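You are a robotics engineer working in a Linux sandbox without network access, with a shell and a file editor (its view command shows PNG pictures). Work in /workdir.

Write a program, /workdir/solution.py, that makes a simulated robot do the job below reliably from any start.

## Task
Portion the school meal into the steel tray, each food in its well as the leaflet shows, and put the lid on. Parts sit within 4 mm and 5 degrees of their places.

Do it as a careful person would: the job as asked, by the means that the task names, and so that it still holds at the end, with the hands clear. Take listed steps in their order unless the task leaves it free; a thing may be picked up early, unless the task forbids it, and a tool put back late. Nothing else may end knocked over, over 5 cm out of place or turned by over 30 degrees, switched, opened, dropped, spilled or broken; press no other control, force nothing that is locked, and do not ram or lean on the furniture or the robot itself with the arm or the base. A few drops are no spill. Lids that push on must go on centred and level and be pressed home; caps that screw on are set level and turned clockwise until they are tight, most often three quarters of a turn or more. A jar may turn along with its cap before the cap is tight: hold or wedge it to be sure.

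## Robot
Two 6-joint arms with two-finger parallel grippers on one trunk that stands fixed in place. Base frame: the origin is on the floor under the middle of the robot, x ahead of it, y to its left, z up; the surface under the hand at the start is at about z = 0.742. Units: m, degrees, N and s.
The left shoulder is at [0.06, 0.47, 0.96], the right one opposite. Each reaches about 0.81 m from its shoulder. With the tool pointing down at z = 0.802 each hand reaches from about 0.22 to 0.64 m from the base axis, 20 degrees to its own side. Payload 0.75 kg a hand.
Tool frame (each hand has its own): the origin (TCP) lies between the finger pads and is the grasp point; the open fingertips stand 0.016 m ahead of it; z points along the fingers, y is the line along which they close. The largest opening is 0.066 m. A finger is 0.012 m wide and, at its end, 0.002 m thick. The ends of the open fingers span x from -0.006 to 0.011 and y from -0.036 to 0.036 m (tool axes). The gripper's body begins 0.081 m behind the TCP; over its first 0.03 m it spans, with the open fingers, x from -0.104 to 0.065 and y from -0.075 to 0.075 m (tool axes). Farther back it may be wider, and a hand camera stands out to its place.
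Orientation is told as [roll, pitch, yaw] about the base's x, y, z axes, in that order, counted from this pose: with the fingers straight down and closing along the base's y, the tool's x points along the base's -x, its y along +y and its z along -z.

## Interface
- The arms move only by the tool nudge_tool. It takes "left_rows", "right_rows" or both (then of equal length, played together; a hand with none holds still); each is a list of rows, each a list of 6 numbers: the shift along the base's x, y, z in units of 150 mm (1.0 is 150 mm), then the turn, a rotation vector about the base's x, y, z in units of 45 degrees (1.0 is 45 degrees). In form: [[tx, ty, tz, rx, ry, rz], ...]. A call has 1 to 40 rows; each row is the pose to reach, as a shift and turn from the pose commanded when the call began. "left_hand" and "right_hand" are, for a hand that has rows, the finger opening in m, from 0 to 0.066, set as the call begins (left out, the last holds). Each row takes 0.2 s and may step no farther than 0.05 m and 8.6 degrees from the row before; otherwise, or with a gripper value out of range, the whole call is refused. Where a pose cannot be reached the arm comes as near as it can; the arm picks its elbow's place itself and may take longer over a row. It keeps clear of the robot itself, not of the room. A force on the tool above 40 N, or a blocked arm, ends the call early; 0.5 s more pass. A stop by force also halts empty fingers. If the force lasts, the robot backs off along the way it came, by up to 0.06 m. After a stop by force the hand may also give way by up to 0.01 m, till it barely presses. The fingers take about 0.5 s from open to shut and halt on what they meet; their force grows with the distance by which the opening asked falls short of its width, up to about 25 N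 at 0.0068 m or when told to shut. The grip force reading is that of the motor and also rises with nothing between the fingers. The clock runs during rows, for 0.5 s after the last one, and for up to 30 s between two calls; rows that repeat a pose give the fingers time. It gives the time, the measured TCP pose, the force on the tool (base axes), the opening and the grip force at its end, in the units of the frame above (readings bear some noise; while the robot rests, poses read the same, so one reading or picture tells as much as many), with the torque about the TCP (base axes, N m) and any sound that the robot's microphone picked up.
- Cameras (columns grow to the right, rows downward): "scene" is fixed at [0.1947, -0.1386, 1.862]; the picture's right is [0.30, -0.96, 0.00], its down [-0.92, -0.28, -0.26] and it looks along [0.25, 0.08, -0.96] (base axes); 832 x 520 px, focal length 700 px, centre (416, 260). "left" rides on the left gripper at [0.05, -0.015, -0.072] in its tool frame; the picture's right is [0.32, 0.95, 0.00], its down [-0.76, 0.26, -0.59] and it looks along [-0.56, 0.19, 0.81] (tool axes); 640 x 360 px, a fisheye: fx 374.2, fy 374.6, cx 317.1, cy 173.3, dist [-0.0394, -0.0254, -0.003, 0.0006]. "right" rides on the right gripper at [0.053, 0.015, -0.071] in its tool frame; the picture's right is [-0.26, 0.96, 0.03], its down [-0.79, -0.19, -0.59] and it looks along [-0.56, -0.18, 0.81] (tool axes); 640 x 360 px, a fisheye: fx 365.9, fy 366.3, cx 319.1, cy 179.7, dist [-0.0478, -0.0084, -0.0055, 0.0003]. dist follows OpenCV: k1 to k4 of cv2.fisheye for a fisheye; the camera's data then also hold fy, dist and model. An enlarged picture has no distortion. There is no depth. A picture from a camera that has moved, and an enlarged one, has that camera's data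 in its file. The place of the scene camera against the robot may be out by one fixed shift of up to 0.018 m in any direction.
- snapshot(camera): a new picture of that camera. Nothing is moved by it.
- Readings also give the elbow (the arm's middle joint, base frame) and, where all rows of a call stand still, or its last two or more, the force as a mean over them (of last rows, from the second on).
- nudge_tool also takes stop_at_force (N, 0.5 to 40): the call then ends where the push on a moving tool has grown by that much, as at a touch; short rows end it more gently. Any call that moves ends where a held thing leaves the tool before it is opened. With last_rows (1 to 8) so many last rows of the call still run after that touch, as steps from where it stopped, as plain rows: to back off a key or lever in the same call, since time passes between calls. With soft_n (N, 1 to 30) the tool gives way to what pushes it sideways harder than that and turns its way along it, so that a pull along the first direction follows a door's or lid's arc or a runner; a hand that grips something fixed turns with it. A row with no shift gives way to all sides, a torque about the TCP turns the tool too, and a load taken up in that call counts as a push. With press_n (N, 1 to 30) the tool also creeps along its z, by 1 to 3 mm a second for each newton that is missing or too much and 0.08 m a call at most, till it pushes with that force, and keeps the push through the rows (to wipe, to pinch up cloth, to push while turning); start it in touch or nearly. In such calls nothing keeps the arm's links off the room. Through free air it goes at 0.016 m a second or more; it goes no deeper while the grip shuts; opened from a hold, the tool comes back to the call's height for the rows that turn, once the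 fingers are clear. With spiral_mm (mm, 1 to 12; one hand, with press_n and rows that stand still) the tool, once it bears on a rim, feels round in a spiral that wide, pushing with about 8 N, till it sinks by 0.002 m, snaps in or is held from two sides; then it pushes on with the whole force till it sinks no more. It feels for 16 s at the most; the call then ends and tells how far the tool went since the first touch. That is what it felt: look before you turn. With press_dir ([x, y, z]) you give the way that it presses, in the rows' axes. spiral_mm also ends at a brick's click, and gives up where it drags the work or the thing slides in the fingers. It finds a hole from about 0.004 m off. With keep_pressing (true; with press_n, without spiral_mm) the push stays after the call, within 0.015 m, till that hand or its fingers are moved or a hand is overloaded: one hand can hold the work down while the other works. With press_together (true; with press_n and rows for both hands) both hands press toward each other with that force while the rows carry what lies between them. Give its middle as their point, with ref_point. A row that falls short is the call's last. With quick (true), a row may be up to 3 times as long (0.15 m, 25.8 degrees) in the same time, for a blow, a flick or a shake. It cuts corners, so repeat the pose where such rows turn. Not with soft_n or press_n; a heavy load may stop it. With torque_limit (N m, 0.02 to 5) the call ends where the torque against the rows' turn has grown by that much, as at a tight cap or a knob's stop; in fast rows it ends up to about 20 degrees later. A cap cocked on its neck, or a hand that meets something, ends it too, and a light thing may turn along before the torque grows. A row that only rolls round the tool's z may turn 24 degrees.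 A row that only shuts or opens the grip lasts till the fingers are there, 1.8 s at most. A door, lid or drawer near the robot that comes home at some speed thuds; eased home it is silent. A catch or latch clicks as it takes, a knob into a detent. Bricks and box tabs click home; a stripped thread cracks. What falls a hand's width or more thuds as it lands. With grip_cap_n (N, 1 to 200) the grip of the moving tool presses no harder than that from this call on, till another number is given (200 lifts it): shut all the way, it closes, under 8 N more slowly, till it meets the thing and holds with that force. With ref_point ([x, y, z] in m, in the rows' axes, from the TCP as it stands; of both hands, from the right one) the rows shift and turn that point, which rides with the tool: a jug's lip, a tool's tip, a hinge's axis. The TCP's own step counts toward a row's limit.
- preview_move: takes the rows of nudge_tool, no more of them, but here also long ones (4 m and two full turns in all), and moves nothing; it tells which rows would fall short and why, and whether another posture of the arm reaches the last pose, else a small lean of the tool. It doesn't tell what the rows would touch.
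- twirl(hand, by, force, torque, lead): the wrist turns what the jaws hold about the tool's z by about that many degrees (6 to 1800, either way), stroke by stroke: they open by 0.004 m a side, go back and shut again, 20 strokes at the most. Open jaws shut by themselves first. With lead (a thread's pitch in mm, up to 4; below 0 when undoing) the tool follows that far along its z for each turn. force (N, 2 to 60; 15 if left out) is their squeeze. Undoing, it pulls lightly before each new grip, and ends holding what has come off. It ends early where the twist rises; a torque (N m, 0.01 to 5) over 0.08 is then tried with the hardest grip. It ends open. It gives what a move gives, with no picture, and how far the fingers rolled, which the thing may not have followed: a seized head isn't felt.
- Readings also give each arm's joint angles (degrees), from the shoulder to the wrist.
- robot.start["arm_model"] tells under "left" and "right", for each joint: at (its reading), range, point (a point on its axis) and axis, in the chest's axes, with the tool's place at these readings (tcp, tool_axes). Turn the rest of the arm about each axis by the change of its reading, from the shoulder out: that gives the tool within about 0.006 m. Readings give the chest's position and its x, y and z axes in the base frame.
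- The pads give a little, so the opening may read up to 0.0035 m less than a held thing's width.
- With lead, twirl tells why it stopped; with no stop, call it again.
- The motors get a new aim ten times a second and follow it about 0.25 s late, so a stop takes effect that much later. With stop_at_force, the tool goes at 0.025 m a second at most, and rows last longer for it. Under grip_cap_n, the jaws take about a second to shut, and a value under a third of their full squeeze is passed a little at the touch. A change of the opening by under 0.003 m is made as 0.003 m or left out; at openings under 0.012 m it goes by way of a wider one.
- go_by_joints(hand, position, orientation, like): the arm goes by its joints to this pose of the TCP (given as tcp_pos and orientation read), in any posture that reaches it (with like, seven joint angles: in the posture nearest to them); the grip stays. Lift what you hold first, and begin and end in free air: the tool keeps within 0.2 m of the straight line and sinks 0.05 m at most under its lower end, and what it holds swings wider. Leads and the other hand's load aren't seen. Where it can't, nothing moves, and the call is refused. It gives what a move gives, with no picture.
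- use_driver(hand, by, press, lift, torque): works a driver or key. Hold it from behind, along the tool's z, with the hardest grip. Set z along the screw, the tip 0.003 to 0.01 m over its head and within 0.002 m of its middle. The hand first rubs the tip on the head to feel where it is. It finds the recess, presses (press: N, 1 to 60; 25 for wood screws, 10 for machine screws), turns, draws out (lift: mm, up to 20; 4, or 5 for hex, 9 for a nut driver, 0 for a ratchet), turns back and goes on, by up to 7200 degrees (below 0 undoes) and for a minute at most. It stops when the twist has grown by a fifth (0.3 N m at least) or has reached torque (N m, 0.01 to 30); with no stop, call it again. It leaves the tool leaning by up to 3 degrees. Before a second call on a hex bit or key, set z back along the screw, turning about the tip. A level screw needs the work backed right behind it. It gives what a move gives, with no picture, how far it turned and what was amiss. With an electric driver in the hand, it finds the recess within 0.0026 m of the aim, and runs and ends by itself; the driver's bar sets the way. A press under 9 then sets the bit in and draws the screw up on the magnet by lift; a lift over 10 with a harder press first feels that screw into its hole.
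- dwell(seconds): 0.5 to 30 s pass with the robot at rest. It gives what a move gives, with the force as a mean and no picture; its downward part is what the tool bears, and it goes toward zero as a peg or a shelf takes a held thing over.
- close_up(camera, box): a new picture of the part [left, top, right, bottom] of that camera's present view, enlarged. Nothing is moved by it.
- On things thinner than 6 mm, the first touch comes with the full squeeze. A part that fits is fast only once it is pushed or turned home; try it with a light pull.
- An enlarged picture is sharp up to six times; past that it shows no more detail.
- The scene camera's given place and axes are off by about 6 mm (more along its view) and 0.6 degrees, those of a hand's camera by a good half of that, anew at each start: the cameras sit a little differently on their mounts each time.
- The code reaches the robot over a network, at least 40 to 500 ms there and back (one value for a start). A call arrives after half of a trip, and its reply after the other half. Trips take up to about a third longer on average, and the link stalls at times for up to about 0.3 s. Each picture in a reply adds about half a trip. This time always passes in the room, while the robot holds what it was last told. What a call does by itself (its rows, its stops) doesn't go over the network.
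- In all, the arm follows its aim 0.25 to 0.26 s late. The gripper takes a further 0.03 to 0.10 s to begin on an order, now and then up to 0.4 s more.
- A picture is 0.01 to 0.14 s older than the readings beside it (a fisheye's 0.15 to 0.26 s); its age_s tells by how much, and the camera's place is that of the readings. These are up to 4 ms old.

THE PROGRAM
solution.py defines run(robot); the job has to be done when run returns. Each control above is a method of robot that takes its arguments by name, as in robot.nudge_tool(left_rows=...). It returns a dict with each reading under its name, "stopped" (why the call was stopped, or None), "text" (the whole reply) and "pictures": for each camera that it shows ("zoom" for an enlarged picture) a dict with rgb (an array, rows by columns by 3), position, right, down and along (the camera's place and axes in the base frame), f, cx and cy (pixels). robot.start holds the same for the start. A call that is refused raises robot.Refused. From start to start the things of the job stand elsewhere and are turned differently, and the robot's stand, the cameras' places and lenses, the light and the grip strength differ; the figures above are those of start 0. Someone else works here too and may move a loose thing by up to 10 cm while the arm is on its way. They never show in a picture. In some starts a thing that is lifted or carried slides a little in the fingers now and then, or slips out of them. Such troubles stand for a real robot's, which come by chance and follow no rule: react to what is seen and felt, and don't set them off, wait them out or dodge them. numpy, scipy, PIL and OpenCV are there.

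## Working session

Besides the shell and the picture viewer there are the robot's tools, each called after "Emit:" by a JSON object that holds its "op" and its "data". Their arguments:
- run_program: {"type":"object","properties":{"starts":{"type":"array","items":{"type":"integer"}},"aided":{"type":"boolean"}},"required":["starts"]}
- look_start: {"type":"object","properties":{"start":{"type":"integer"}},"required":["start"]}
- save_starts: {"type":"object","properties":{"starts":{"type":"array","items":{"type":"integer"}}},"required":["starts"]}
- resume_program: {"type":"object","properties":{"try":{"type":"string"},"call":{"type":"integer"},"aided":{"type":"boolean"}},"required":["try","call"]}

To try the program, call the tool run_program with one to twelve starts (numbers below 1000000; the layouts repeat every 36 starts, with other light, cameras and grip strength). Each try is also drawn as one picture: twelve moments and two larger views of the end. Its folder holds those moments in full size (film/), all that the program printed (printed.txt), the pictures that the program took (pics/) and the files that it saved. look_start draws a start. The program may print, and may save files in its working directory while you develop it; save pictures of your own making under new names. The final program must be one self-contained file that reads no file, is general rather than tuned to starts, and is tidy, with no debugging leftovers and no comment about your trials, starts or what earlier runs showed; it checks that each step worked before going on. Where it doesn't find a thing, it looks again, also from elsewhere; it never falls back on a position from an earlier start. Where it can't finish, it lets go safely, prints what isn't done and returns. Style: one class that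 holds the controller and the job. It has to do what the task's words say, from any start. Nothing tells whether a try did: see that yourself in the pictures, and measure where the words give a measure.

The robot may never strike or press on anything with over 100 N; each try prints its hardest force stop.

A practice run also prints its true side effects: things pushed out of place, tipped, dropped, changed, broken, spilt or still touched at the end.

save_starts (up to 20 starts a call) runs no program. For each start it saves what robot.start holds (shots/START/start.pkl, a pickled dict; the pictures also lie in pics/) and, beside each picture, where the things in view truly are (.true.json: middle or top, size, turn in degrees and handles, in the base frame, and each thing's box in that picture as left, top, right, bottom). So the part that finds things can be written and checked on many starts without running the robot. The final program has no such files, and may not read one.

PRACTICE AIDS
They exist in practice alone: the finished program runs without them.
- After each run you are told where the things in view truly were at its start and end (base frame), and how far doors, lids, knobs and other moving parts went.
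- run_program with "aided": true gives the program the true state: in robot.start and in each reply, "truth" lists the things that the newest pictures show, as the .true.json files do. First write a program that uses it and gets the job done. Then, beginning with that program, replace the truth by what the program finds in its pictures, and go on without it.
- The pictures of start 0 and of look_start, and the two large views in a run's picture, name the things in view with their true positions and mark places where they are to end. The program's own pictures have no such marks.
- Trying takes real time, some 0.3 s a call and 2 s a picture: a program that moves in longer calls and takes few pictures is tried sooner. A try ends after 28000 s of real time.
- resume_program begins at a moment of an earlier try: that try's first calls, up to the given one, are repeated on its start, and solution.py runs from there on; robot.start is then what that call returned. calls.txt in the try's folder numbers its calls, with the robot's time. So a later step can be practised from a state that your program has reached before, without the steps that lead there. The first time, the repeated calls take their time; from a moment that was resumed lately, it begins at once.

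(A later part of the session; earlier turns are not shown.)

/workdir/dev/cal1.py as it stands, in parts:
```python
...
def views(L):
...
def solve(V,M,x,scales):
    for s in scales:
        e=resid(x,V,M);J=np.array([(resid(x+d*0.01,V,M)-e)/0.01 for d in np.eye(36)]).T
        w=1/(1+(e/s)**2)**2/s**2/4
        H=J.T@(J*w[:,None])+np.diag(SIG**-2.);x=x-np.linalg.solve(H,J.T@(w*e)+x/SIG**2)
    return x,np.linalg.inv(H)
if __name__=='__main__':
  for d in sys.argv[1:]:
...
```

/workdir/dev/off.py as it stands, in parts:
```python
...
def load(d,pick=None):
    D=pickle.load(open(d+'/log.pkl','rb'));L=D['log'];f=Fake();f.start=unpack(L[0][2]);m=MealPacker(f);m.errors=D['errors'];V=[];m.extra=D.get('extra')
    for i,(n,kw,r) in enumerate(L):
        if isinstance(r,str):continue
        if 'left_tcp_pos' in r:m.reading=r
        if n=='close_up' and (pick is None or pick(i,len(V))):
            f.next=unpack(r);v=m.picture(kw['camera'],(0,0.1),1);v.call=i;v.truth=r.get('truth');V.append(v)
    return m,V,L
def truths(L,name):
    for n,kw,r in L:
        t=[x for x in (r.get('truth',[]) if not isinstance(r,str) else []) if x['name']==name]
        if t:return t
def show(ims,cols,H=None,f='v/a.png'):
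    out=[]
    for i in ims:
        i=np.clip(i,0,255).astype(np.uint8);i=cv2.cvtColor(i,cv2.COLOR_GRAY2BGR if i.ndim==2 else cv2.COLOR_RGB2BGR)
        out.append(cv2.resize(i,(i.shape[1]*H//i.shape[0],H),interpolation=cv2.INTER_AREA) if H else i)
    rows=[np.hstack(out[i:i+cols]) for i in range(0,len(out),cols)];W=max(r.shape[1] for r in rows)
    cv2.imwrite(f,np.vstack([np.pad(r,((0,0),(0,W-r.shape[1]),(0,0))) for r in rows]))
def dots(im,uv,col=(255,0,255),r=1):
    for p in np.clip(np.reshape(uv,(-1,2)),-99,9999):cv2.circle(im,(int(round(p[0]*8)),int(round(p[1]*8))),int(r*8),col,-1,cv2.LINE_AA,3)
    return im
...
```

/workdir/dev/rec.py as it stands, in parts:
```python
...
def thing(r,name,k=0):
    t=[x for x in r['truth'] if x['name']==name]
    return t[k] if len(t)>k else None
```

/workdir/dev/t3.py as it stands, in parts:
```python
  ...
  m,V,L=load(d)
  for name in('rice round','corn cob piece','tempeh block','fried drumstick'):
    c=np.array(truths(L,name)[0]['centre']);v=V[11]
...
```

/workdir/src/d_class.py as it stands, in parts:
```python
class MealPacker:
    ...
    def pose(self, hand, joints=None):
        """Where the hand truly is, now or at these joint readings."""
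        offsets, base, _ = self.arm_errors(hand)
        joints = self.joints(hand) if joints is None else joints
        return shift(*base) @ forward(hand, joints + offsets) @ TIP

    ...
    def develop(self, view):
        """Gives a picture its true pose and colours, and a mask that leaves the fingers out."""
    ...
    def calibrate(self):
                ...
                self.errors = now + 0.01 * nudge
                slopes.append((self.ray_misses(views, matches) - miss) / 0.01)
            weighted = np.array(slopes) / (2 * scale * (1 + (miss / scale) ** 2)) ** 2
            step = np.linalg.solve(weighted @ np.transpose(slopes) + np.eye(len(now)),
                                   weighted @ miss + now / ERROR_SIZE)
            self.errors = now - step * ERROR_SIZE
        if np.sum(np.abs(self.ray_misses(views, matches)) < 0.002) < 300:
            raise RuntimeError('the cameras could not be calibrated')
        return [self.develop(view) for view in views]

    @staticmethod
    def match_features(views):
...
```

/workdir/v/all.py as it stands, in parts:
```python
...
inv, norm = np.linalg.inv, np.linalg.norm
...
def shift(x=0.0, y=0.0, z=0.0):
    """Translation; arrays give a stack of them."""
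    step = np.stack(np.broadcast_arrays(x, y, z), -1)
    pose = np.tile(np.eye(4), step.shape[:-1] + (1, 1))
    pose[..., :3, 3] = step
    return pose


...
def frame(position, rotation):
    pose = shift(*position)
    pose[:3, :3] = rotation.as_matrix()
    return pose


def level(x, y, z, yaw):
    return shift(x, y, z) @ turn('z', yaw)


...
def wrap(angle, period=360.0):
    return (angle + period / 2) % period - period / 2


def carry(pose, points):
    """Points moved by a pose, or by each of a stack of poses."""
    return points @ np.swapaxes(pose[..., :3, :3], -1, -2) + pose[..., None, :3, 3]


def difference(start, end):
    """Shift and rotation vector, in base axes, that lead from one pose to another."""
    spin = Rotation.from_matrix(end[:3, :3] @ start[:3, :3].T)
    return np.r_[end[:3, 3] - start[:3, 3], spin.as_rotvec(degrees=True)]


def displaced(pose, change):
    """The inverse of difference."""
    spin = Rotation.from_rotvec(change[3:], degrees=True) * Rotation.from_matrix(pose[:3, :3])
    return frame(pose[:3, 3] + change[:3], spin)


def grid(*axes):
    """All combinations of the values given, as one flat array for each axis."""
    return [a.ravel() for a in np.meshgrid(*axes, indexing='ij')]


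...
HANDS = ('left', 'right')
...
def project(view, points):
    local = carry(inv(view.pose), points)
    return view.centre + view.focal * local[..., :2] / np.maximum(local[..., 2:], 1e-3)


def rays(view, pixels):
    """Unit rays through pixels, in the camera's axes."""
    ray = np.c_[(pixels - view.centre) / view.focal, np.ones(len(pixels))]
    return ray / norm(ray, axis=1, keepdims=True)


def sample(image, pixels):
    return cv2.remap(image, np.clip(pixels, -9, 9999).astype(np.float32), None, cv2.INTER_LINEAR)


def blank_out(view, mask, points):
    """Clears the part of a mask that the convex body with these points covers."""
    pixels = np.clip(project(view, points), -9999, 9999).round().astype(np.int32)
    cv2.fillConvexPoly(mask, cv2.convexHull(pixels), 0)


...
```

View /workdir/v/a.png

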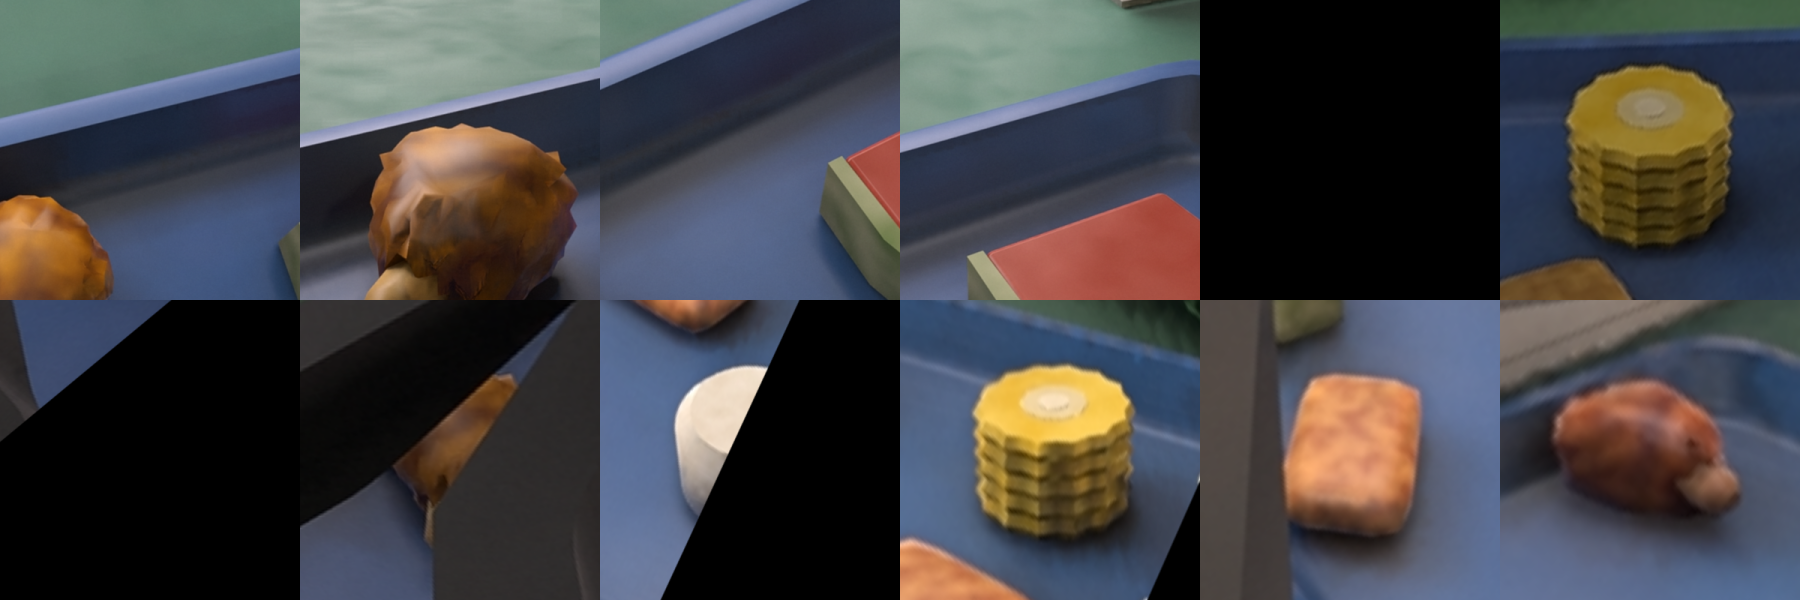

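```bash
cd /workdir && cat > src/b_things.py <<'EOF'

# ------------------------------------------------------------------------------------ things
# Shapes are written in millimetres at nominal size, round the middle of the thing's foot. The
# tray's x points to its three dots and its y to the small wells.

def ring(half_x, half_y, radius, z, x=0.0, y=0.0):
    """A level rectangle with rounded corners."""
    quarter, angle = np.radians(grid((0, 90, 180, 270), np.linspace(0, 90, 7)))
    corner = np.sign(np.c_[np.cos(quarter + 0.7), np.sin(quarter + 0.7)])
    flat = (corner * [half_x - radius, half_y - radius] + [x, y]
            + radius * np.c_[np.cos(quarter + angle), np.sin(quarter + angle)])
    return np.c_[flat, np.full(len(flat), z)] / 1000


def disc(radius, z, x=0.0, y=0.0):
    return ring(radius, radius, radius, z, x, y)


def egg(middle, radii):
    up, around = np.radians(grid(np.arange(-75, 76, 25), np.arange(0, 360, 15)))
    ball = np.c_[np.cos(up) * np.cos(around), np.cos(up) * np.sin(around), np.sin(up)]
    return (ball * radii + middle) / 1000


def prism(half_outline, height):
    return np.array([(x, side * y, z) for x, y in half_outline
                     for side in (-1, 1) for z in (0, height)]) / 1000


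# Half sizes, corner radius and middle of each well at the rim.
WELLS = [(42.5, 41.7, 15, -89.9, 52.3), (42.5, 41.7, 15, 0, 52.3), (42.5, 41.7, 15, 89.9, 52.3),
         (49.5, 49.5, 49.5, -83.0, -44.5), (80.4, 49.6, 15, 52.2, -44.4)]
RIM, WELL_FLOOR, WELL_TAPER, DIVIDER = 0.045, 0.004, 0.0088, 0.0079
PAN_FLOOR, PAN_RIM, PAN_WALL = 0.0043, 0.023, 0.02
LID_FOOT, LID_HEIGHT = 0.0475, 0.015

# A thing is a list of convex outlines, each with the way in which its inside differs from the
# outside; CONTRAST gives that as weights of red, green and blue.
CONTRAST = {'steel': (1, -1, 0), 'blue': (0, -1, 1), 'warm': (1, 0, -1),
            'dark': (-0.1, -0.1, -0.1), 'orange': (1, -0.5, -0.5)}
SHAPES = {
    'tray': [(np.r_[ring(142.5, 104, 17, 44), ring(142.5, 104, 17, 38)], 'steel')]
    + [(ring(a, b, r, 45, x, y), 'dark') for a, b, r, x, y in WELLS]
    + [(disc(3.6, 45.5, 137.7, y), 'orange') for y in (-11.7, 0, 11.7)],
    'lid': [(np.r_[ring(147.7, 109.2, 20, 0), ring(147.7, 109.2, 20, 6),
                   ring(141.7, 103.2, 14, 15)], 'steel'), (disc(21, 15), 'orange')],
    'pan': [(np.r_[ring(150, 143, 25, 21), ring(135, 128, 15, 0)], 'blue')],
    'rice': [(np.r_[disc(22, 0), disc(22, 30), disc(17.5, 37)], 'warm')],
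    'corn': [(np.r_[disc(22.5, 0), disc(22.5, 35)], 'warm')],
    'tempeh': [(np.r_[ring(28, 16.5, 4, 0), ring(31, 19.5, 7, 4), ring(31, 19.5, 7, 12),
                      ring(28, 16.5, 4, 16)], 'warm')],
    'melon': [(prism([(-29.6, 4), (-28.5, 14), (-26, 24), (29.6, 17.3)], 23), 'warm')],
    'drumstick': [(np.r_[egg((-10, 0, 15), (24, 22, 15)), egg((15, 0, 13), (9, 8, 8))], 'warm'),
                  (egg((27, 0, 12), (7, 5.5, 5.5)), 'warm')]}


def thing_at(kind, pose, scale=1.0):
    return SimpleNamespace(kind=kind, pose=pose, scale=scale, match=0.0, seen=0.0)


def body(thing):
    """All points of a thing's shape, in the base frame."""
    return carry(thing.pose, np.vstack([points for points, _ in SHAPES[thing.kind]]) * thing.scale)


def half_size(thing):
    return np.vstack([points for points, _ in SHAPES[thing.kind]]).max(0) * thing.scale


# ------------------------------------------------------------------------------------ seeing

def likeness(rgb, look):
    """From 0 to 1, how much each pixel has the given look."""
    red, green, blue = np.moveaxis(np.log(rgb + 8), -1, 0)
    if look == 'dark':
        return np.clip((5.5 - green) / 2, 0, 1)
    score = {'table': lambda: np.minimum(green - red - 0.17, green - blue + 0.03),
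             'steel': lambda: red - green + 0.17,
             'blue': lambda: np.minimum(blue - green - 0.14, blue - red - 0.35),
             'warm': lambda: 0.5 * (red - blue + 0.25),
             'orange': lambda: red - np.maximum(green, blue) - 0.13}[look]()
    return np.clip(0.5 + 5 * score, 0, 1)


def plan_view(views, middle, half, cell):
    """The views' colours on a level plane round a point, and how far each is to be trusted."""
    x, y = np.meshgrid(*[np.arange(-round(h / cell), round(h / cell) + 1) * cell for h in half],
                       indexing='ij')
    points = np.dstack([x, y, 0 * x]) + middle
    layers = []
    for view in views:
        pixels, sight = project(view, points), view.pose[:3, 3] - points
        trust = sample(view.mask, pixels) * (sight[..., 2] / norm(sight, axis=2)) ** 3
        layers.append((sample(view.rgb, pixels), trust.astype(np.float32)))
    return SimpleNamespace(points=points, cell=cell, layers=layers)


def evidence(plan, look):
    total = sum(trust * likeness(rgb, look) for rgb, trust in plan.layers)
    return (total + 0.01) / (sum(trust for _, trust in plan.layers) + 0.02)


def search(plan, kind, scale, yaws, band):
    """For each yaw and each cell of a plan view, how well a thing's outlines would fit there."""
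    side = int((norm(half_size(thing_at(kind, None, scale))[:2]) + band) / plan.cell) + 2
    stamps = {}
    for points, look in SHAPES[kind]:
        inside = np.zeros((2 * side + 1,) * 2, np.uint8)
        corners = (16 * (points[:, 1::-1] * scale / plan.cell + side)).astype(np.int32)
        cv2.fillConvexPoly(inside, cv2.convexHull(corners), 1, shift=4)
        stamps[look] = stamps.get(look, 0) + inside.astype(np.float32)
    scores = np.zeros((len(yaws),) + plan.points.shape[:2], np.float32)
    for look, inside in stamps.items():
        stamp = inside - cv2.GaussianBlur(inside, None, band / plan.cell / 2)
        stamp, seen = stamp / np.maximum(stamp, 0).sum(), evidence(plan, look)
        for score, yaw in zip(scores, yaws):
            spin = cv2.getRotationMatrix2D((side, side), float(yaw), 1)
            score += cv2.filter2D(seen, -1, cv2.warpAffine(stamp, spin, stamp.shape))
    return scores


def outline(view, thing, spacing):
    """Points on a thing's outlines in one view, their outward directions and their contrasts."""
    hulls, found = [], []
    for points, look in SHAPES[thing.kind]:
        pixels = project(view, carry(thing.pose, points * thing.scale)).astype(np.float32)
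        loop = cv2.convexHull(pixels, returnPoints=False).ravel()
        loop = np.r_[loop, loop[0]]
        sides = np.diff(points[loop], axis=0)
        ends = np.cumsum(norm(sides, axis=1) + 1e-9)
        along = np.linspace(0, ends[-1], max(int(ends[-1] / spacing), 12), endpoint=False) + 1e-4
        i = np.searchsorted(ends, along)
        back = (ends[i] - along) / (norm(sides[i], axis=1) + 1e-9)
        outward = np.diff(pixels[loop], axis=0)[i, ::-1] * [1, -1]
        found.append(np.c_[points[loop[i + 1]] - sides[i] * back[:, None],
                           outward / (norm(outward, axis=1, keepdims=True) + 1e-9),
                           np.tile(CONTRAST[look], (len(i), 1))])
        hulls.append(pixels[loop])
    if thing.kind == 'drumstick':
        for i, hull in enumerate(hulls[::-1]):
            pixels = project(view, carry(thing.pose, found[i][:, :3] * thing.scale))
            found[i] = found[i][[cv2.pointPolygonTest(hull, tuple(p), False) < 0 for p in pixels]]
    return np.hsplit(np.vstack(found), [3, 5])


def adjusted(thing, change):
    return thing_at(thing.kind, displaced(thing.pose, change[:6]), thing.scale + change[6])


def edge_profiles(view, mask, thing, spread, offsets):
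    """Edge strength across the outline, and how far each unit of spread would move the outline."""
    points, outward, weights = outline(view, thing, 0.003 if half_size(thing)[0] < 0.1 else 0.007)
    placed = [carry(t.pose, points * t.scale)
              for t in [thing] + [adjusted(thing, 0.01 * change) for change in np.diag(spread)]]
    pixels = project(view, np.array(placed))
    pixel_size = (norm(rays(view, pixels[0] + outward) - rays(view, pixels[0]), axis=1)
                  * norm(placed[0] - view.pose[:3, 3], axis=1))
    slopes = 100 * np.sum((pixels[1:] - pixels[0]) * outward, 2).T * pixel_size[:, None]
    taps = pixels[0][:, None] + outward[:, None] * (offsets / pixel_size[:, None])[..., None]
    colours = sample(view.rgb, taps)
    profile = np.sum(colours * weights[:, None], 2) / (colours.mean((1, 2))[:, None] + 25)
    blur = max(1.5, 0.6 * np.median(pixel_size) / (offsets[1] - offsets[0]))
    edges = -2.5 * blur * ndimage.gaussian_filter1d(profile, blur, order=1, mode='nearest')
    clear = ndimage.minimum_filter1d(sample(mask, taps), int(4 * blur) + 1)
    visible = clear[:, len(offsets) // 2] > 0
    return (edges * clear)[visible], slopes[visible], pixel_size[visible], [visible.mean()]


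def fit(thing, views, spread, reach, hidden_by=()):
    """Moves a thing's model onto its outlines in the views.

    spread tells how unsure x, y, z, the three turns and the scale are, and reach how far off the
    outlines may be. The result's match is the share of the outline in view that lies on an edge,
    and its seen how many whole outlines' worth were in view."""
    spread, state, masks = np.array(spread, float), np.zeros(7), [v.mask.copy() for v in views]
    for (view, mask), other in product(zip(views, masks), hidden_by):
        blank_out(view, mask, body(other))
    for stage, span in enumerate(np.maximum(reach * np.array([1, 0.6, 0.35, 0.2, 0.1]), 0.0025)):
        offsets = np.linspace(-1.3, 1.3, 53) * span
        now = adjusted(thing, state * spread)
        edges, slopes, pixel_size, seen = map(np.concatenate, zip(*[
            edge_profiles(view, mask, now, spread, offsets) for view, mask in zip(views, masks)]))
        if len(edges) < 8:
            return thing_at(thing.kind, thing.pose, thing.scale)
        strength, rows = np.tanh(np.maximum(edges, 0) / 0.2), np.arange(len(edges))
        if stage == 0:
            steps = np.zeros((15 * 15 * 9, 7))
            steps[:, [0, 1, 5]] = np.transpose(grid(*[np.linspace(-1, 1, n) for n in (15, 15, 9)]))
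            steps *= np.minimum(span / (np.abs(slopes).max(0) + 1e-9), 2.5)
            taps = np.clip(steps @ slopes.T / (offsets[1] - offsets[0]) + 26.5, 0, 52).astype(int)
            state += steps[np.argmax(strength[rows, taps].mean(1) - 0.003 * np.sum(steps ** 2, 1))]
            continue
        peaks = strength * (edges == ndimage.maximum_filter1d(edges, 7))
        best = np.argmax(peaks * np.exp(-2 * (offsets / span) ** 2), 1)
        found, noise = offsets[best], np.hypot(span / 6, 0.6 * pixel_size)
        step = np.zeros(7)
        for slack in (3, 2, 1.5, 1, 1):
            miss = (found - slopes @ step) / noise / slack
            weighted = slopes.T * peaks[rows, best] / noise ** 2 / (1 + miss ** 2 / 2) ** 2 / 4
            step = np.linalg.solve(weighted @ slopes + np.eye(7), weighted @ found - state)
        state += step
    result = adjusted(thing, state * spread)
    close = np.abs(found - slopes @ step) < np.hypot(0.0012, pixel_size)
    result.match, result.seen = np.mean(close & (peaks[rows, best] > 0.25)), seen.sum()
    result.miss = found - slopes @ step #DEV
    return result

EOF
python - <<'EOF'
s=open('/workdir/src/d_class.py').read()
s=s.replace("""        return [self.develop(view) for view in views]

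""","""        for camera in self.gain:
            self.gain[camera] = self.white_balance([v.raw for v in views if v.camera == camera])
        return [self.develop(view) for view in views]

    @staticmethod
    def white_balance(images):
        \"\"\"Channel gains that make the many nearly grey pixels grey.\"\"\"
        colours = np.vstack([image[::6, ::6].reshape(-1, 3) for image in images])
        tints = np.log(colours[(colours.min(1) > 25) & (colours.max(1) < 235)].astype(float))
        tints -= tints.mean(1, keepdims=True)
        cast = np.zeros(3)
        for limit in (0.2, 0.15, 0.12, 0.1):
            cast = tints[norm(tints - cast, axis=1) < limit].mean(0)
        return np.exp(-cast)

""")
open('/workdir/src/d_class.py','w').write(s)
s=open('/workdir/dev/off.py').read()
s=s.replace("    return m,V,L\n","    for c in m.gain:m.gain[c]=m.white_balance([v.raw for v in V[:24] if v.camera==c])\n    return m,[m.develop(v) for v in V],L\n")
open('/workdir/dev/off.py','w').write(s)
EOF
cat > dev/t4.py <<'EOF'
from off import *
T=[]
for d in sys.argv[1:]:
    m,V,L=load(d);t0=time.time()
    plan=plan_view(V[:24],(0.55,-0.15,0.79),(0.42,0.72),0.004)
    im=np.dstack([evidence(plan,l) for l in('orange','table','blue')])*200+(1-evidence(plan,'dark'))[...,None]*100
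    out=[]
    for kind,name,yaws in(('tray','school meal tray',np.arange(0,360,4)),('lid','school meal tray lid',np.arange(0,180,4)),('pan','serving pan',np.arange(0,180,4))):
        S=search(plan,kind,1,yaws,0.016);k,i,j=np.unravel_index(S.argmax(),S.shape);t=truths(L,name)[0]
        p=plan.points[i,j];M=S.max(0);M[max(0,i-10):i+10,max(0,j-10):j+10]=0
        out.append(f"{kind} {S.max():.2f}/{M.max():.2f} {((p-t['centre'])[:2]*1000).round()} {wrap(yaws[k]-t['yaw']-90,yaws[-1]+4):.0f}")
    print(d[-2:],*out,round(time.time()-t0,1));T.append(im[::-1,::-1])
show(T,4,260)
EOF
python dev/t4.py runs/016*
```

```text
43 tray 0.69/0.45 [-7. -1.] 0 lid 0.95/0.29 [-4.  4.] -1 pan 0.23/0.17 [-15.  -5.] 89 1.3
47 tray 1.06/0.60 [ 5. -4.] 0 lid 0.88/0.41 [ 8. -0.] -1 pan 0.43/0.24 [-2. -9.] 1 1.3
51 tray 0.78/0.50 [ 0. -3.] 2 lid 0.58/0.45 [11. -3.] 0 pan 0.28/0.22 [ 10. -19.] -90 1.3
52 tray 0.54/0.46 [-8. -6.] 1 lid 0.81/0.33 [-3.  0.] 0 pan 0.27/0.16 [-20.  -1.] -1 1.3
53 tray 0.52/0.52 [  -7. -259.] -81 lid 0.93/0.27 [-5. -3.] 1 pan 0.31/0.18 [-13. -10.] 2 1.3
58 tray 1.01/0.44 [3. 3.] 0 lid 0.71/0.54 [ 8. -1.] -1 pan 0.36/0.31 [ -2. -18.] -88 1.3
61 tray 0.93/0.56 [-1. -2.] -2 lid 0.65/0.36 [ -6. -11.] -2 pan 0.27/0.16 [-5. -2.] -3 1.3
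62 tray 1.07/0.52 [0. 1.] -1 lid 0.77/0.43 [ 1. -2.] -2 pan 0.31/0.14 [-23.  -7.] -2 1.3
65 tray 0.88/0.61 [-1.  5.] 2 lid 0.81/0.36 [5. 8.] 0 pan 0.33/0.19 [-13.  -3.] 0 1.3
68 tray 1.09/0.70 [0. 2.] 1 lid 0.91/0.36 [ 4. -0.] 0 pan 0.34/0.19 [-7. -9.] 1 1.3
74 tray 0.83/0.49 [ 1. -2.] 2 lid 0.64/0.44 [13.  9.] 2 pan 0.28/0.21 [-18.   1.] -1 1.3
86 tray 0.54/0.47 [-5. -3.] -1 lid 0.83/0.35 [ 5. -1.] 0 pan 0.23/0.19 [-2.  5.] -2 1.3
```

View /workdir/v/a.png

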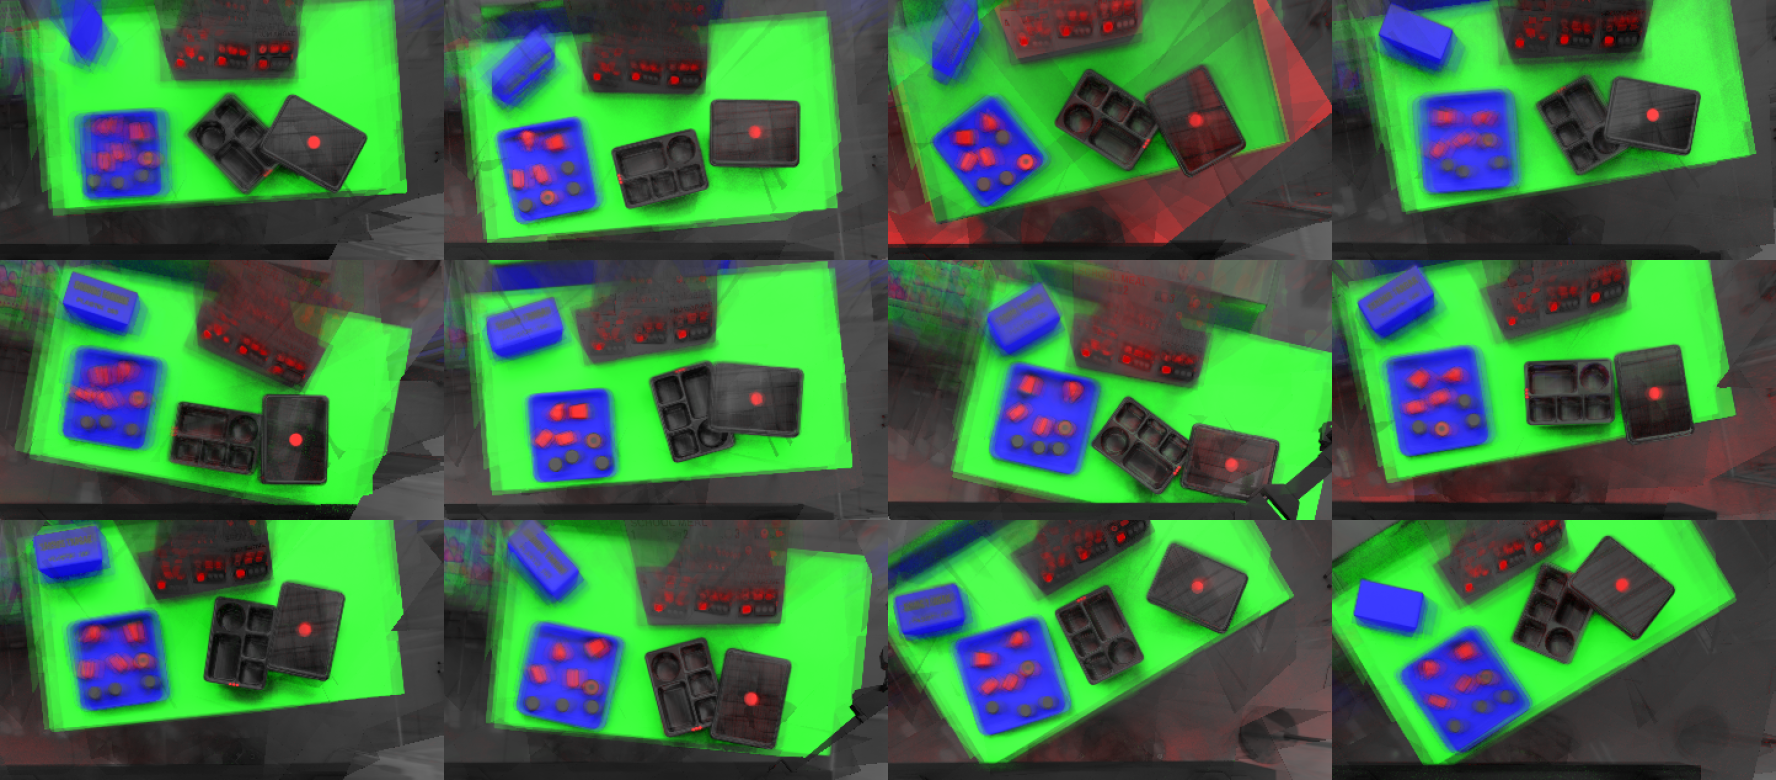

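```bash
cd /workdir && cat > dev/t5.py <<'EOF'
from off import *
def col(vs,P):
    C=np.vstack([sample(v.rgb,project(v,P[None]))[0][sample(v.mask,project(v,P[None]))[0]>0] for v in vs]);l=np.log(C+8)
    return '%4d%4d'%tuple(np.median(l[:,[0,2]]-l[:,1:2],0)*100)
print('        finger   table    steel     pan     rice     corn    tempeh   drum    melon')
for d in sys.argv[1:]:
    m,V,L=load(d);t=truths(L,'school meal tray')[0];z=t['foot_top_z'][0];R=np.random.default_rng(0).uniform(-1,1,(300,3))*[1,1,0]
    for c in m.gain:
        vs=[v for v in V if v.camera==c];near=[v for v in vs if (v.pose[:3,3]-truths(L,'serving pan')[0]['centre'])[2]>.3]
        l=np.log(np.vstack([v.rgb[v.mask==0][::50] for v in vs]+[np.ones((1,3))])+8)
        o=['%4d%4d'%tuple(np.median(l[:,[0,2]]-l[:,1:2],0)*100),col(near,R*[.02,.02,0]+[.12,0,0]+(np.array(t['centre'])*.5+.5*np.array(truths(L,'serving pan')[0]['centre']))*[1,1,0]+[0.04,0,z]),col(vs,R*.08+t['centre']),col(near,R*.12+truths(L,'serving pan')[0]['centre'])]
        for n in('rice round','corn cob piece','tempeh block','fried drumstick','watermelon piece'):o.append(col(near,R*.014+truths(L,n)[0]['centre']))
        print(d[-2:],c[0],'|'.join(o))
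EOF
python dev/t5.py runs/016* runs/015*
```

```text
        finger   table    steel     pan     rice     corn    tempeh   drum    melon
43 l    0   2| -35 -17|   0   0| -14  25|   1  -2|  12 -44|  20 -50|  33 -24|  58   7
43 r    0   1| -36 -17|   0   0| -13  29|   0  -1|  13 -64|  21 -55|  37 -27|  89  17
43 s    0   0| -35 -15|   0   0| -21  33|   0   0|  13 -62|  20 -50|  34 -24|  86  17
47 l   -1   1| -31 -15|   0  -1| -21  32|   0   0|   9 -43|  26 -35|  41 -18|  67  17
47 r   -1   1| -31 -13|   0  -1|  -7  25|   0   0|  13 -62|  28 -38|  45 -20|  89  26
47 s    0   0| -31 -14|   0  -3| -25  37|   0   0|  11 -53|  27 -35|  41 -18|  82  23
51 l    0  -1| -26 -16|   0   0| -24  35|   2  -3|  19 -66|  28 -35|  34 -10| 112  29
51 r    0   0| -25 -15|   0   3|  -8  22|   2  -3|  21-104|  28 -36|  32  -7| 112  28
51 s    0   0|  -1   0|  21  17|  -3  52|  29  11|  46 -75|  55 -21|  61   3| 142  46
52 l    0   2| -32  -5|   0   3| -20  30|   2   0|   8 -43|  22 -35|  31 -26|  55   0
52 r    0   1| -27  -5|  -1   4| -11  26|   2  -1|   8 -54|  24 -39|  29 -21|  70  -1
52 s    0   0| -30  -1|  -4  12| -23  36|   1   2|   7 -42|  23 -34|  31 -22|  71   2
53 l    0  -1| -31  41|   0   1| -19  35|   2   0|  13 -64|  28 -71|  39 -50|  85   7
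53 r   -1  -1| -33 -16|  -2   3| -12  33|   2   0|  14 -92|  28 -79|  41 -62| 105  13
53 s    0   0| -24 -20|   1  -1| -20  33|   7  -7|  19 -88|  34 -84|  45 -56| 106   2
58 l    0   1| -32 -12|  -1   2| -21  28|   1  -5|   7 -73|  23 -39|  30 -51|  61 -12
58 r    0   0| -35 -13|   0   2| -12  23|   1  -4|   7 -83|  24 -39|  41 -68|  78 -27
58 s    0   0| -32 -12|  -2   4| -20  27|   1  -5|   6 -80|  23 -41|  31 -53|  78 -24
61 l    0   0| -18  26|   2   0| -17  26|   0  -4|  10 -50|  31 -26|  44 -14|  54   0
61 r   -1  -1| -26  28|   0   3| -26  30|   0  -4|   2 -45|  32 -29|  45 -14|  82   2
61 s    0   0| -20  24|   1   0| -22  27|   1  -7|  11 -63|  34 -31|  44 -15|  80  -1
62 l   -1   0| -37 -12|   0   0| -15  34|   0  -3|  10 -55|  28 -55|  33 -28|  69   7
62 r    0   0| -33 -11|   0   0|  -1  27|   1  -5|  14 -93|  31 -70|  36 -36|  89   9
62 s    0   0| -39  -6|  -6  10| -30  50|  -2   1|   8 -64|  26 -56|  33 -30|  92  14
65 l   -2   1| -24 -18|   0   0| -17  27|   0  -1|  10 -32|  32 -42|  28 -25|  56  12
65 r   -2   1| -29 -22|   0   0| -15  29|   0   0|  15 -61|  34 -46|  29 -28|  74  19
65 s    0   0| -28 -21|   0  -1| -22  31|   0   0|  15 -61|  35 -47|  30 -33|  82  20
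68 l    0   0| -31  -9|   1   1| -21  29|   1   0|   8 -54|  23 -41|  24 -39|  52  -6
68 r    0   0| -34 -10|   0   3| -22  30|   0   0|  10 -90|  23 -45|  25 -44|  87 -12
68 s    0   0| -32 -12|   2  -2| -31  34|   2  -2|  10 -93|  25 -47|  27 -49|  91 -16
74 l   -1   0| -31 -11|   0   1| -22  33|   0   0|   6 -45|  23 -33|  27 -26|  70  12
74 r   -2   1|   0   2|   0   3| -20  32|   0   0|  12 -68|  23 -30|  29 -27|  66  13
74 s    0   0|  -7  -6|   0   0| -29  39|   0  -1|  11 -69|  24 -34|  29 -34|  91  16
86 l    0   1| -35 -22|   1   2| -23  34|   0   0|   7 -69|  19 -45|  31 -46|  51  -2
86 r    0   0| -32 -20|   1   2| -23  35|   0   0|   8 -74|  19 -46|  31 -45|  68  -8
86 s    0   0| -32 -17|  -3   7| -23  35|   0   1|   4 -49|  17 -39|  29 -42|  66  -6
37 l    0   1| -25 -19|   0   2| -13  29|   0   1|  11 -54|  28 -38|  23 -33|  47  10
37 r    0   0| -26 -22|   0   3| -12  30|   1   0|  14 -61|  29 -40|  23 -33|  83  12
37 s    0   0| -25 -21|   0   3| -14  30|   1   1|  13 -60|  28 -39|  23 -34|  77  10
41 l    0   1| -22  34|   0   0| -21  34|   2  -2|  18 -52|  22 -50|  35 -42|  72  25
41 r   -1   0| -24  37|  -1   3| -25  37|   2  -3|  15 -43|  24 -55|  35 -49|  87  29
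41 s    0   0| -27  38|   0   1| -25  35|   4  -5|  19 -55|  25 -61|  39 -54|  84  24
```

```bash
cd /workdir && python - <<'EOF'
s=open('/workdir/src/d_class.py').read()
a=s.index("        for camera in self.gain:\n            self.gain[camera] = self.white");b=s.index("    @staticmethod\n    def match_features")
s=s[:a]+'''        self.balance_colours(views)
        return views

    def balance_colours(self, views):
        """Makes the fingers grey in the hands' pictures, and the scene's colours agree with these."""
        for hand in HANDS:
            fingers = np.vstack([v.raw[v.mask == 0][::20] for v in views if v.camera == hand]) + 1.0
            self.gain[hand] = 1 / np.median(fingers / fingers.mean(1, keepdims=True), 0)
        self.gain['scene'] = np.ones(3)
        plan = plan_view([self.develop(view) for view in views], *WORK_AREA, 0.01)
        tints, seen = [], True
        for cameras in (HANDS, ('scene',)):
            total = sum(rgb * trust[..., None] for (rgb, trust), view in zip(plan.layers, views)
                        if view.camera in cameras) + 1e-3
            tints.append(total / total.mean(2, keepdims=True))
            seen = seen & (total.min(2) > 10)
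        self.gain['scene'] = np.median((tints[0] / tints[1])[seen], 0)
        for view in views:
            self.develop(view)

'''+s[b:]
open('/workdir/src/d_class.py','w').write(s)
s=open('/workdir/dev/off.py').read()
s=s.replace("    for c in m.gain:m.gain[c]=m.white_balance([v.raw for v in V[:24] if v.camera==c])\n","    m.balance_colours(V[:24])\n")
s+='''
NAMES={'tray':'school meal tray','lid':'school meal tray lid','pan':'serving pan','rice':'rice round','corn':'corn cob piece','tempeh':'tempeh block','melon':'watermelon piece','drumstick':'fried drumstick'}
YAW0={'tray':90,'lid':90,'pan':90,'melon':90}
def true_pose(kind,t):return level(*t['centre'][:2],t['foot_top_z'][0],t['yaw']+YAW0.get(kind,0))
def draw(v,things,im=None,col=(255,0,255)):
    im=np.ascontiguousarray(np.clip(v.rgb,0,255).astype(np.uint8)) if im is None else im
    for t in things:dots(im,project(v,carry(t.pose,outline(v,t,0.004)[0]*t.scale)),col,.7)
    return im
'''
open('/workdir/dev/off.py','w').write(s)
s=open('/workdir/src/b_things.py').read()
s=s.replace("green - red - 0.17, green - blue + 0.03","green - red - 0.13, green - blue + 0.1").replace("red - green + 0.17","red - green + 0.14")
s=s.replace("LID_FOOT, LID_HEIGHT = 0.0475, 0.015\n","LID_FOOT, LID_HEIGHT = 0.0475, 0.015\nWORK_AREA = (0.55, -0.15, 0.742), (0.42, 0.75)  # middle and half size\n")
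s=s.replace("stamp, seen = stamp / np.maximum(stamp, 0).sum(), evidence(plan, look)","""stamp *= {'dark': 4, 'orange': 0.3}.get(look, 1) / np.maximum(stamp, 0).sum()
        seen = evidence(plan, look)""")
s=s.rstrip()+'''


def steep_views(views, thing, most=8):
    """The views that show most of a thing from above."""
    def worth(view):
        sight = view.pose[:3, 3] - thing.pose[:3, 3]
        return sample(view.mask, project(view, body(thing)[None])).mean() * sight[2] / norm(sight)
    return [view for view in sorted(views, key=worth, reverse=True)[:most] if worth(view) > 0.1]


def locate(guess, views, half, unsure=(0.0, 0.0), hidden_by=()):
    """Finds the tray, lid or pan at any yaw within a half size round a guess; None if it fails.

    unsure tells how far the guess's height and scale may be off."""
    foot = guess.pose[2, 3]
    plan = plan_view(views, guess.pose[:3, 3] + [0, 0, half_size(guess)[2]], half, 0.004)
    yaws = np.arange(0, 360 if guess.kind == 'tray' else 180, 4)
    scores, found = search(plan, guess.kind, guess.scale, yaws, 0.016), []
    for _ in range(4):
        k, i, j = np.unravel_index(scores.argmax(), scores.shape)
        scores[np.arange(k - 4, k + 5) % len(yaws), max(i - 6, 0):i + 7, max(j - 6, 0):j + 7] = 0
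        thing = thing_at(guess.kind, level(*plan.points[i, j, :2], foot, yaws[k]), guess.scale)
        chosen = steep_views(views, thing)
        if chosen:
            for reach in (0.022, 0.008):
                thing = fit(thing, chosen, (0.01, 0.01, unsure[0], 0, 0, 3, unsure[1]), reach,
                            hidden_by)
            found.append(thing)
    best = max(found, key=lambda t: t.match * min(t.seen, 0.7), default=None)
    if best:best.others = sorted(round(t.match, 2) for t in found if norm(difference(t.pose, best.pose) / ([0.01] * 3 + [5] * 3)) > 1)[-1:] #DEV
    return best if best and best.match > 0.45 else None

'''
open('/workdir/src/b_things.py','w').write(s)
EOF
cat > dev/t6.py <<'EOF'
from off import *
T=[]
def rep(t,L):
    if t is None:return 'NONE'
    x=truths(L,NAMES[t.kind])[0];e=difference(true_pose(t.kind,x),t.pose)
    return f"{t.kind} {(e[:3]*1000).round(1)} {wrap(e[5],360 if t.kind=='tray' else 180):.1f} L{2000*half_size(t)[0]-x['size'][1]*1000:.1f} m{t.match:.2f}{[float(x) for x in getattr(t,'others',[])]} |"
if __name__=='__main__':
  for d in sys.argv[1:]:
    m,V,L=load(d);t0=time.time();mid=shift(*WORK_AREA[0])
    lid=locate(thing_at('lid',mid@shift(z=LID_FOOT)),V[:24],WORK_AREA[1],(0.01,0.03));mid[2,3]=lid.pose[2,3]-LID_FOOT*lid.scale
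    tray=locate(thing_at('tray',mid,lid.scale),V[:24],WORK_AREA[1],(0.003,0.01),[lid])
    pan=locate(thing_at('pan',mid),V[:24],WORK_AREA[1],(0.002,0.06))
    print(d[-2:],rep(lid,L),rep(tray,L),rep(pan,L),round(time.time()-t0,1))
    pickle.dump([dict(vars(t)) for t in(lid,tray,pan)],open(d+'/big.pkl','wb'))
    if len(T)<6:T+=[draw(V[-2],[lid]),draw(V[-4],[tray]),draw(V[-6],[pan])]
  show(T,3)
EOF
python dev/t6.py runs/016*
```

```text
43 lid [-5.5  1.  -4.2] 0.3 L-2.6 m0.67[0.2] | tray [-5.2  2.1 -3.5] 0.4 L-2.6 m0.74[0.43] | pan [-6.   8.9 -6.2] 0.3 L15.7 m0.77[0.72] | 4.5
47 lid [ 2.6 -1.1 -2.2] 0.3 L-4.9 m0.80[0.38] | tray [ 3.8 -0.3 -3. ] 0.1 L-4.2 m0.72[0.46] | pan [ 9.7  0.8 -1.7] 0.5 L3.6 m0.77[0.74] | 3.9
51 lid [ 5.2 -2.6 -0.4] 0.6 L-11.2 m0.51[0.36] | tray [ 4.3  1.3 -3.6] 0.4 L-2.8 m0.59[0.31] | pan [-2.6  7.8 -1.4] 0.1 L17.0 m0.73[0.71] | 4.3
52 lid [-4.3 -4.   0.6] -0.5 L-1.9 m0.61[0.31] | tray [-2.5 -4.1 -1.5] -0.7 L-1.1 m0.66[0.37] | pan [-24.   -5.1   1. ] 89.8 L-14.4 m0.76[0.74] | 3.7
53 lid [-1.6 -1.6 -0.4] -0.1 L-1.9 m0.65[0.38] | tray [-1.6  0.3  1.3] -0.6 L-2.3 m0.67[0.43] | pan [ 7.7 -2.2  1.5] -0.1 L0.2 m0.76[0.74] | 4.1
58 lid [-0.5  2.5  1.6] 0.6 L-1.4 m0.63[0.41] | tray [-0.7  2.5  0.7] 0.5 L-0.6 m0.68[0.42] | pan [-3.   9.5  1.4] 0.7 L15.6 m0.72[0.69] | 4.0
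61 lid [-3.1 -2.  -2. ] -0.3 L-3.2 m0.63[0.39] | tray [-1.  -2.1 -1.5] -0.4 L-3.4 m0.65[0.42] | pan [-7.7 -1.  -2.9] -0.5 L1.1 m0.75[0.74] | 4.5
62 lid [-1.8 -2.8 -5.2] -0.6 L-1.7 m0.58[0.34] | tray [-1.3 -0.3 -3.2] -0.8 L-3.6 m0.61[0.36] | pan [-22.6  -5.6  -3.8] 89.5 L-14.5 m0.85[0.75] | 4.5
65 lid [-1.9  6.1  2.4] 0.3 L-3.3 m0.65[0.33] | tray [-2.6  6.2 -1.1] 1.1 L-2.6 m0.75[0.43] | pan [ 1.7  6.7 -5. ] 0.4 L2.8 m0.72[0.59] | 4.3
68 lid [2.8 2.  1.6] 0.5 L-2.9 m0.63[0.33] | tray [2.4 1.4 1.8] -0.2 L-2.5 m0.61[0.36] | pan [-19.2   6.4  -0.7] -90.0 L-12.2 m0.77[0.76] | 4.2
74 lid [6.6 4.1 0.5] 0.5 L-2.4 m0.84[0.23] | tray [ 5.4  4.4 -0.1] 0.5 L-2.7 m0.79[0.51] | pan [-19.5  -3.2  -0.4] -89.2 L-13.4 m0.77[0.73] | 4.4
86 lid [ 0.9  0.  -4.5] -0.3 L-3.6 m0.78[0.28] | tray [-1.   0.2 -2.7] -0.1 L-3.0 m0.75[0.4] | pan [-19.3 -12.4  -3.7] 89.5 L-15.1 m0.72[0.7] | 4.6
```

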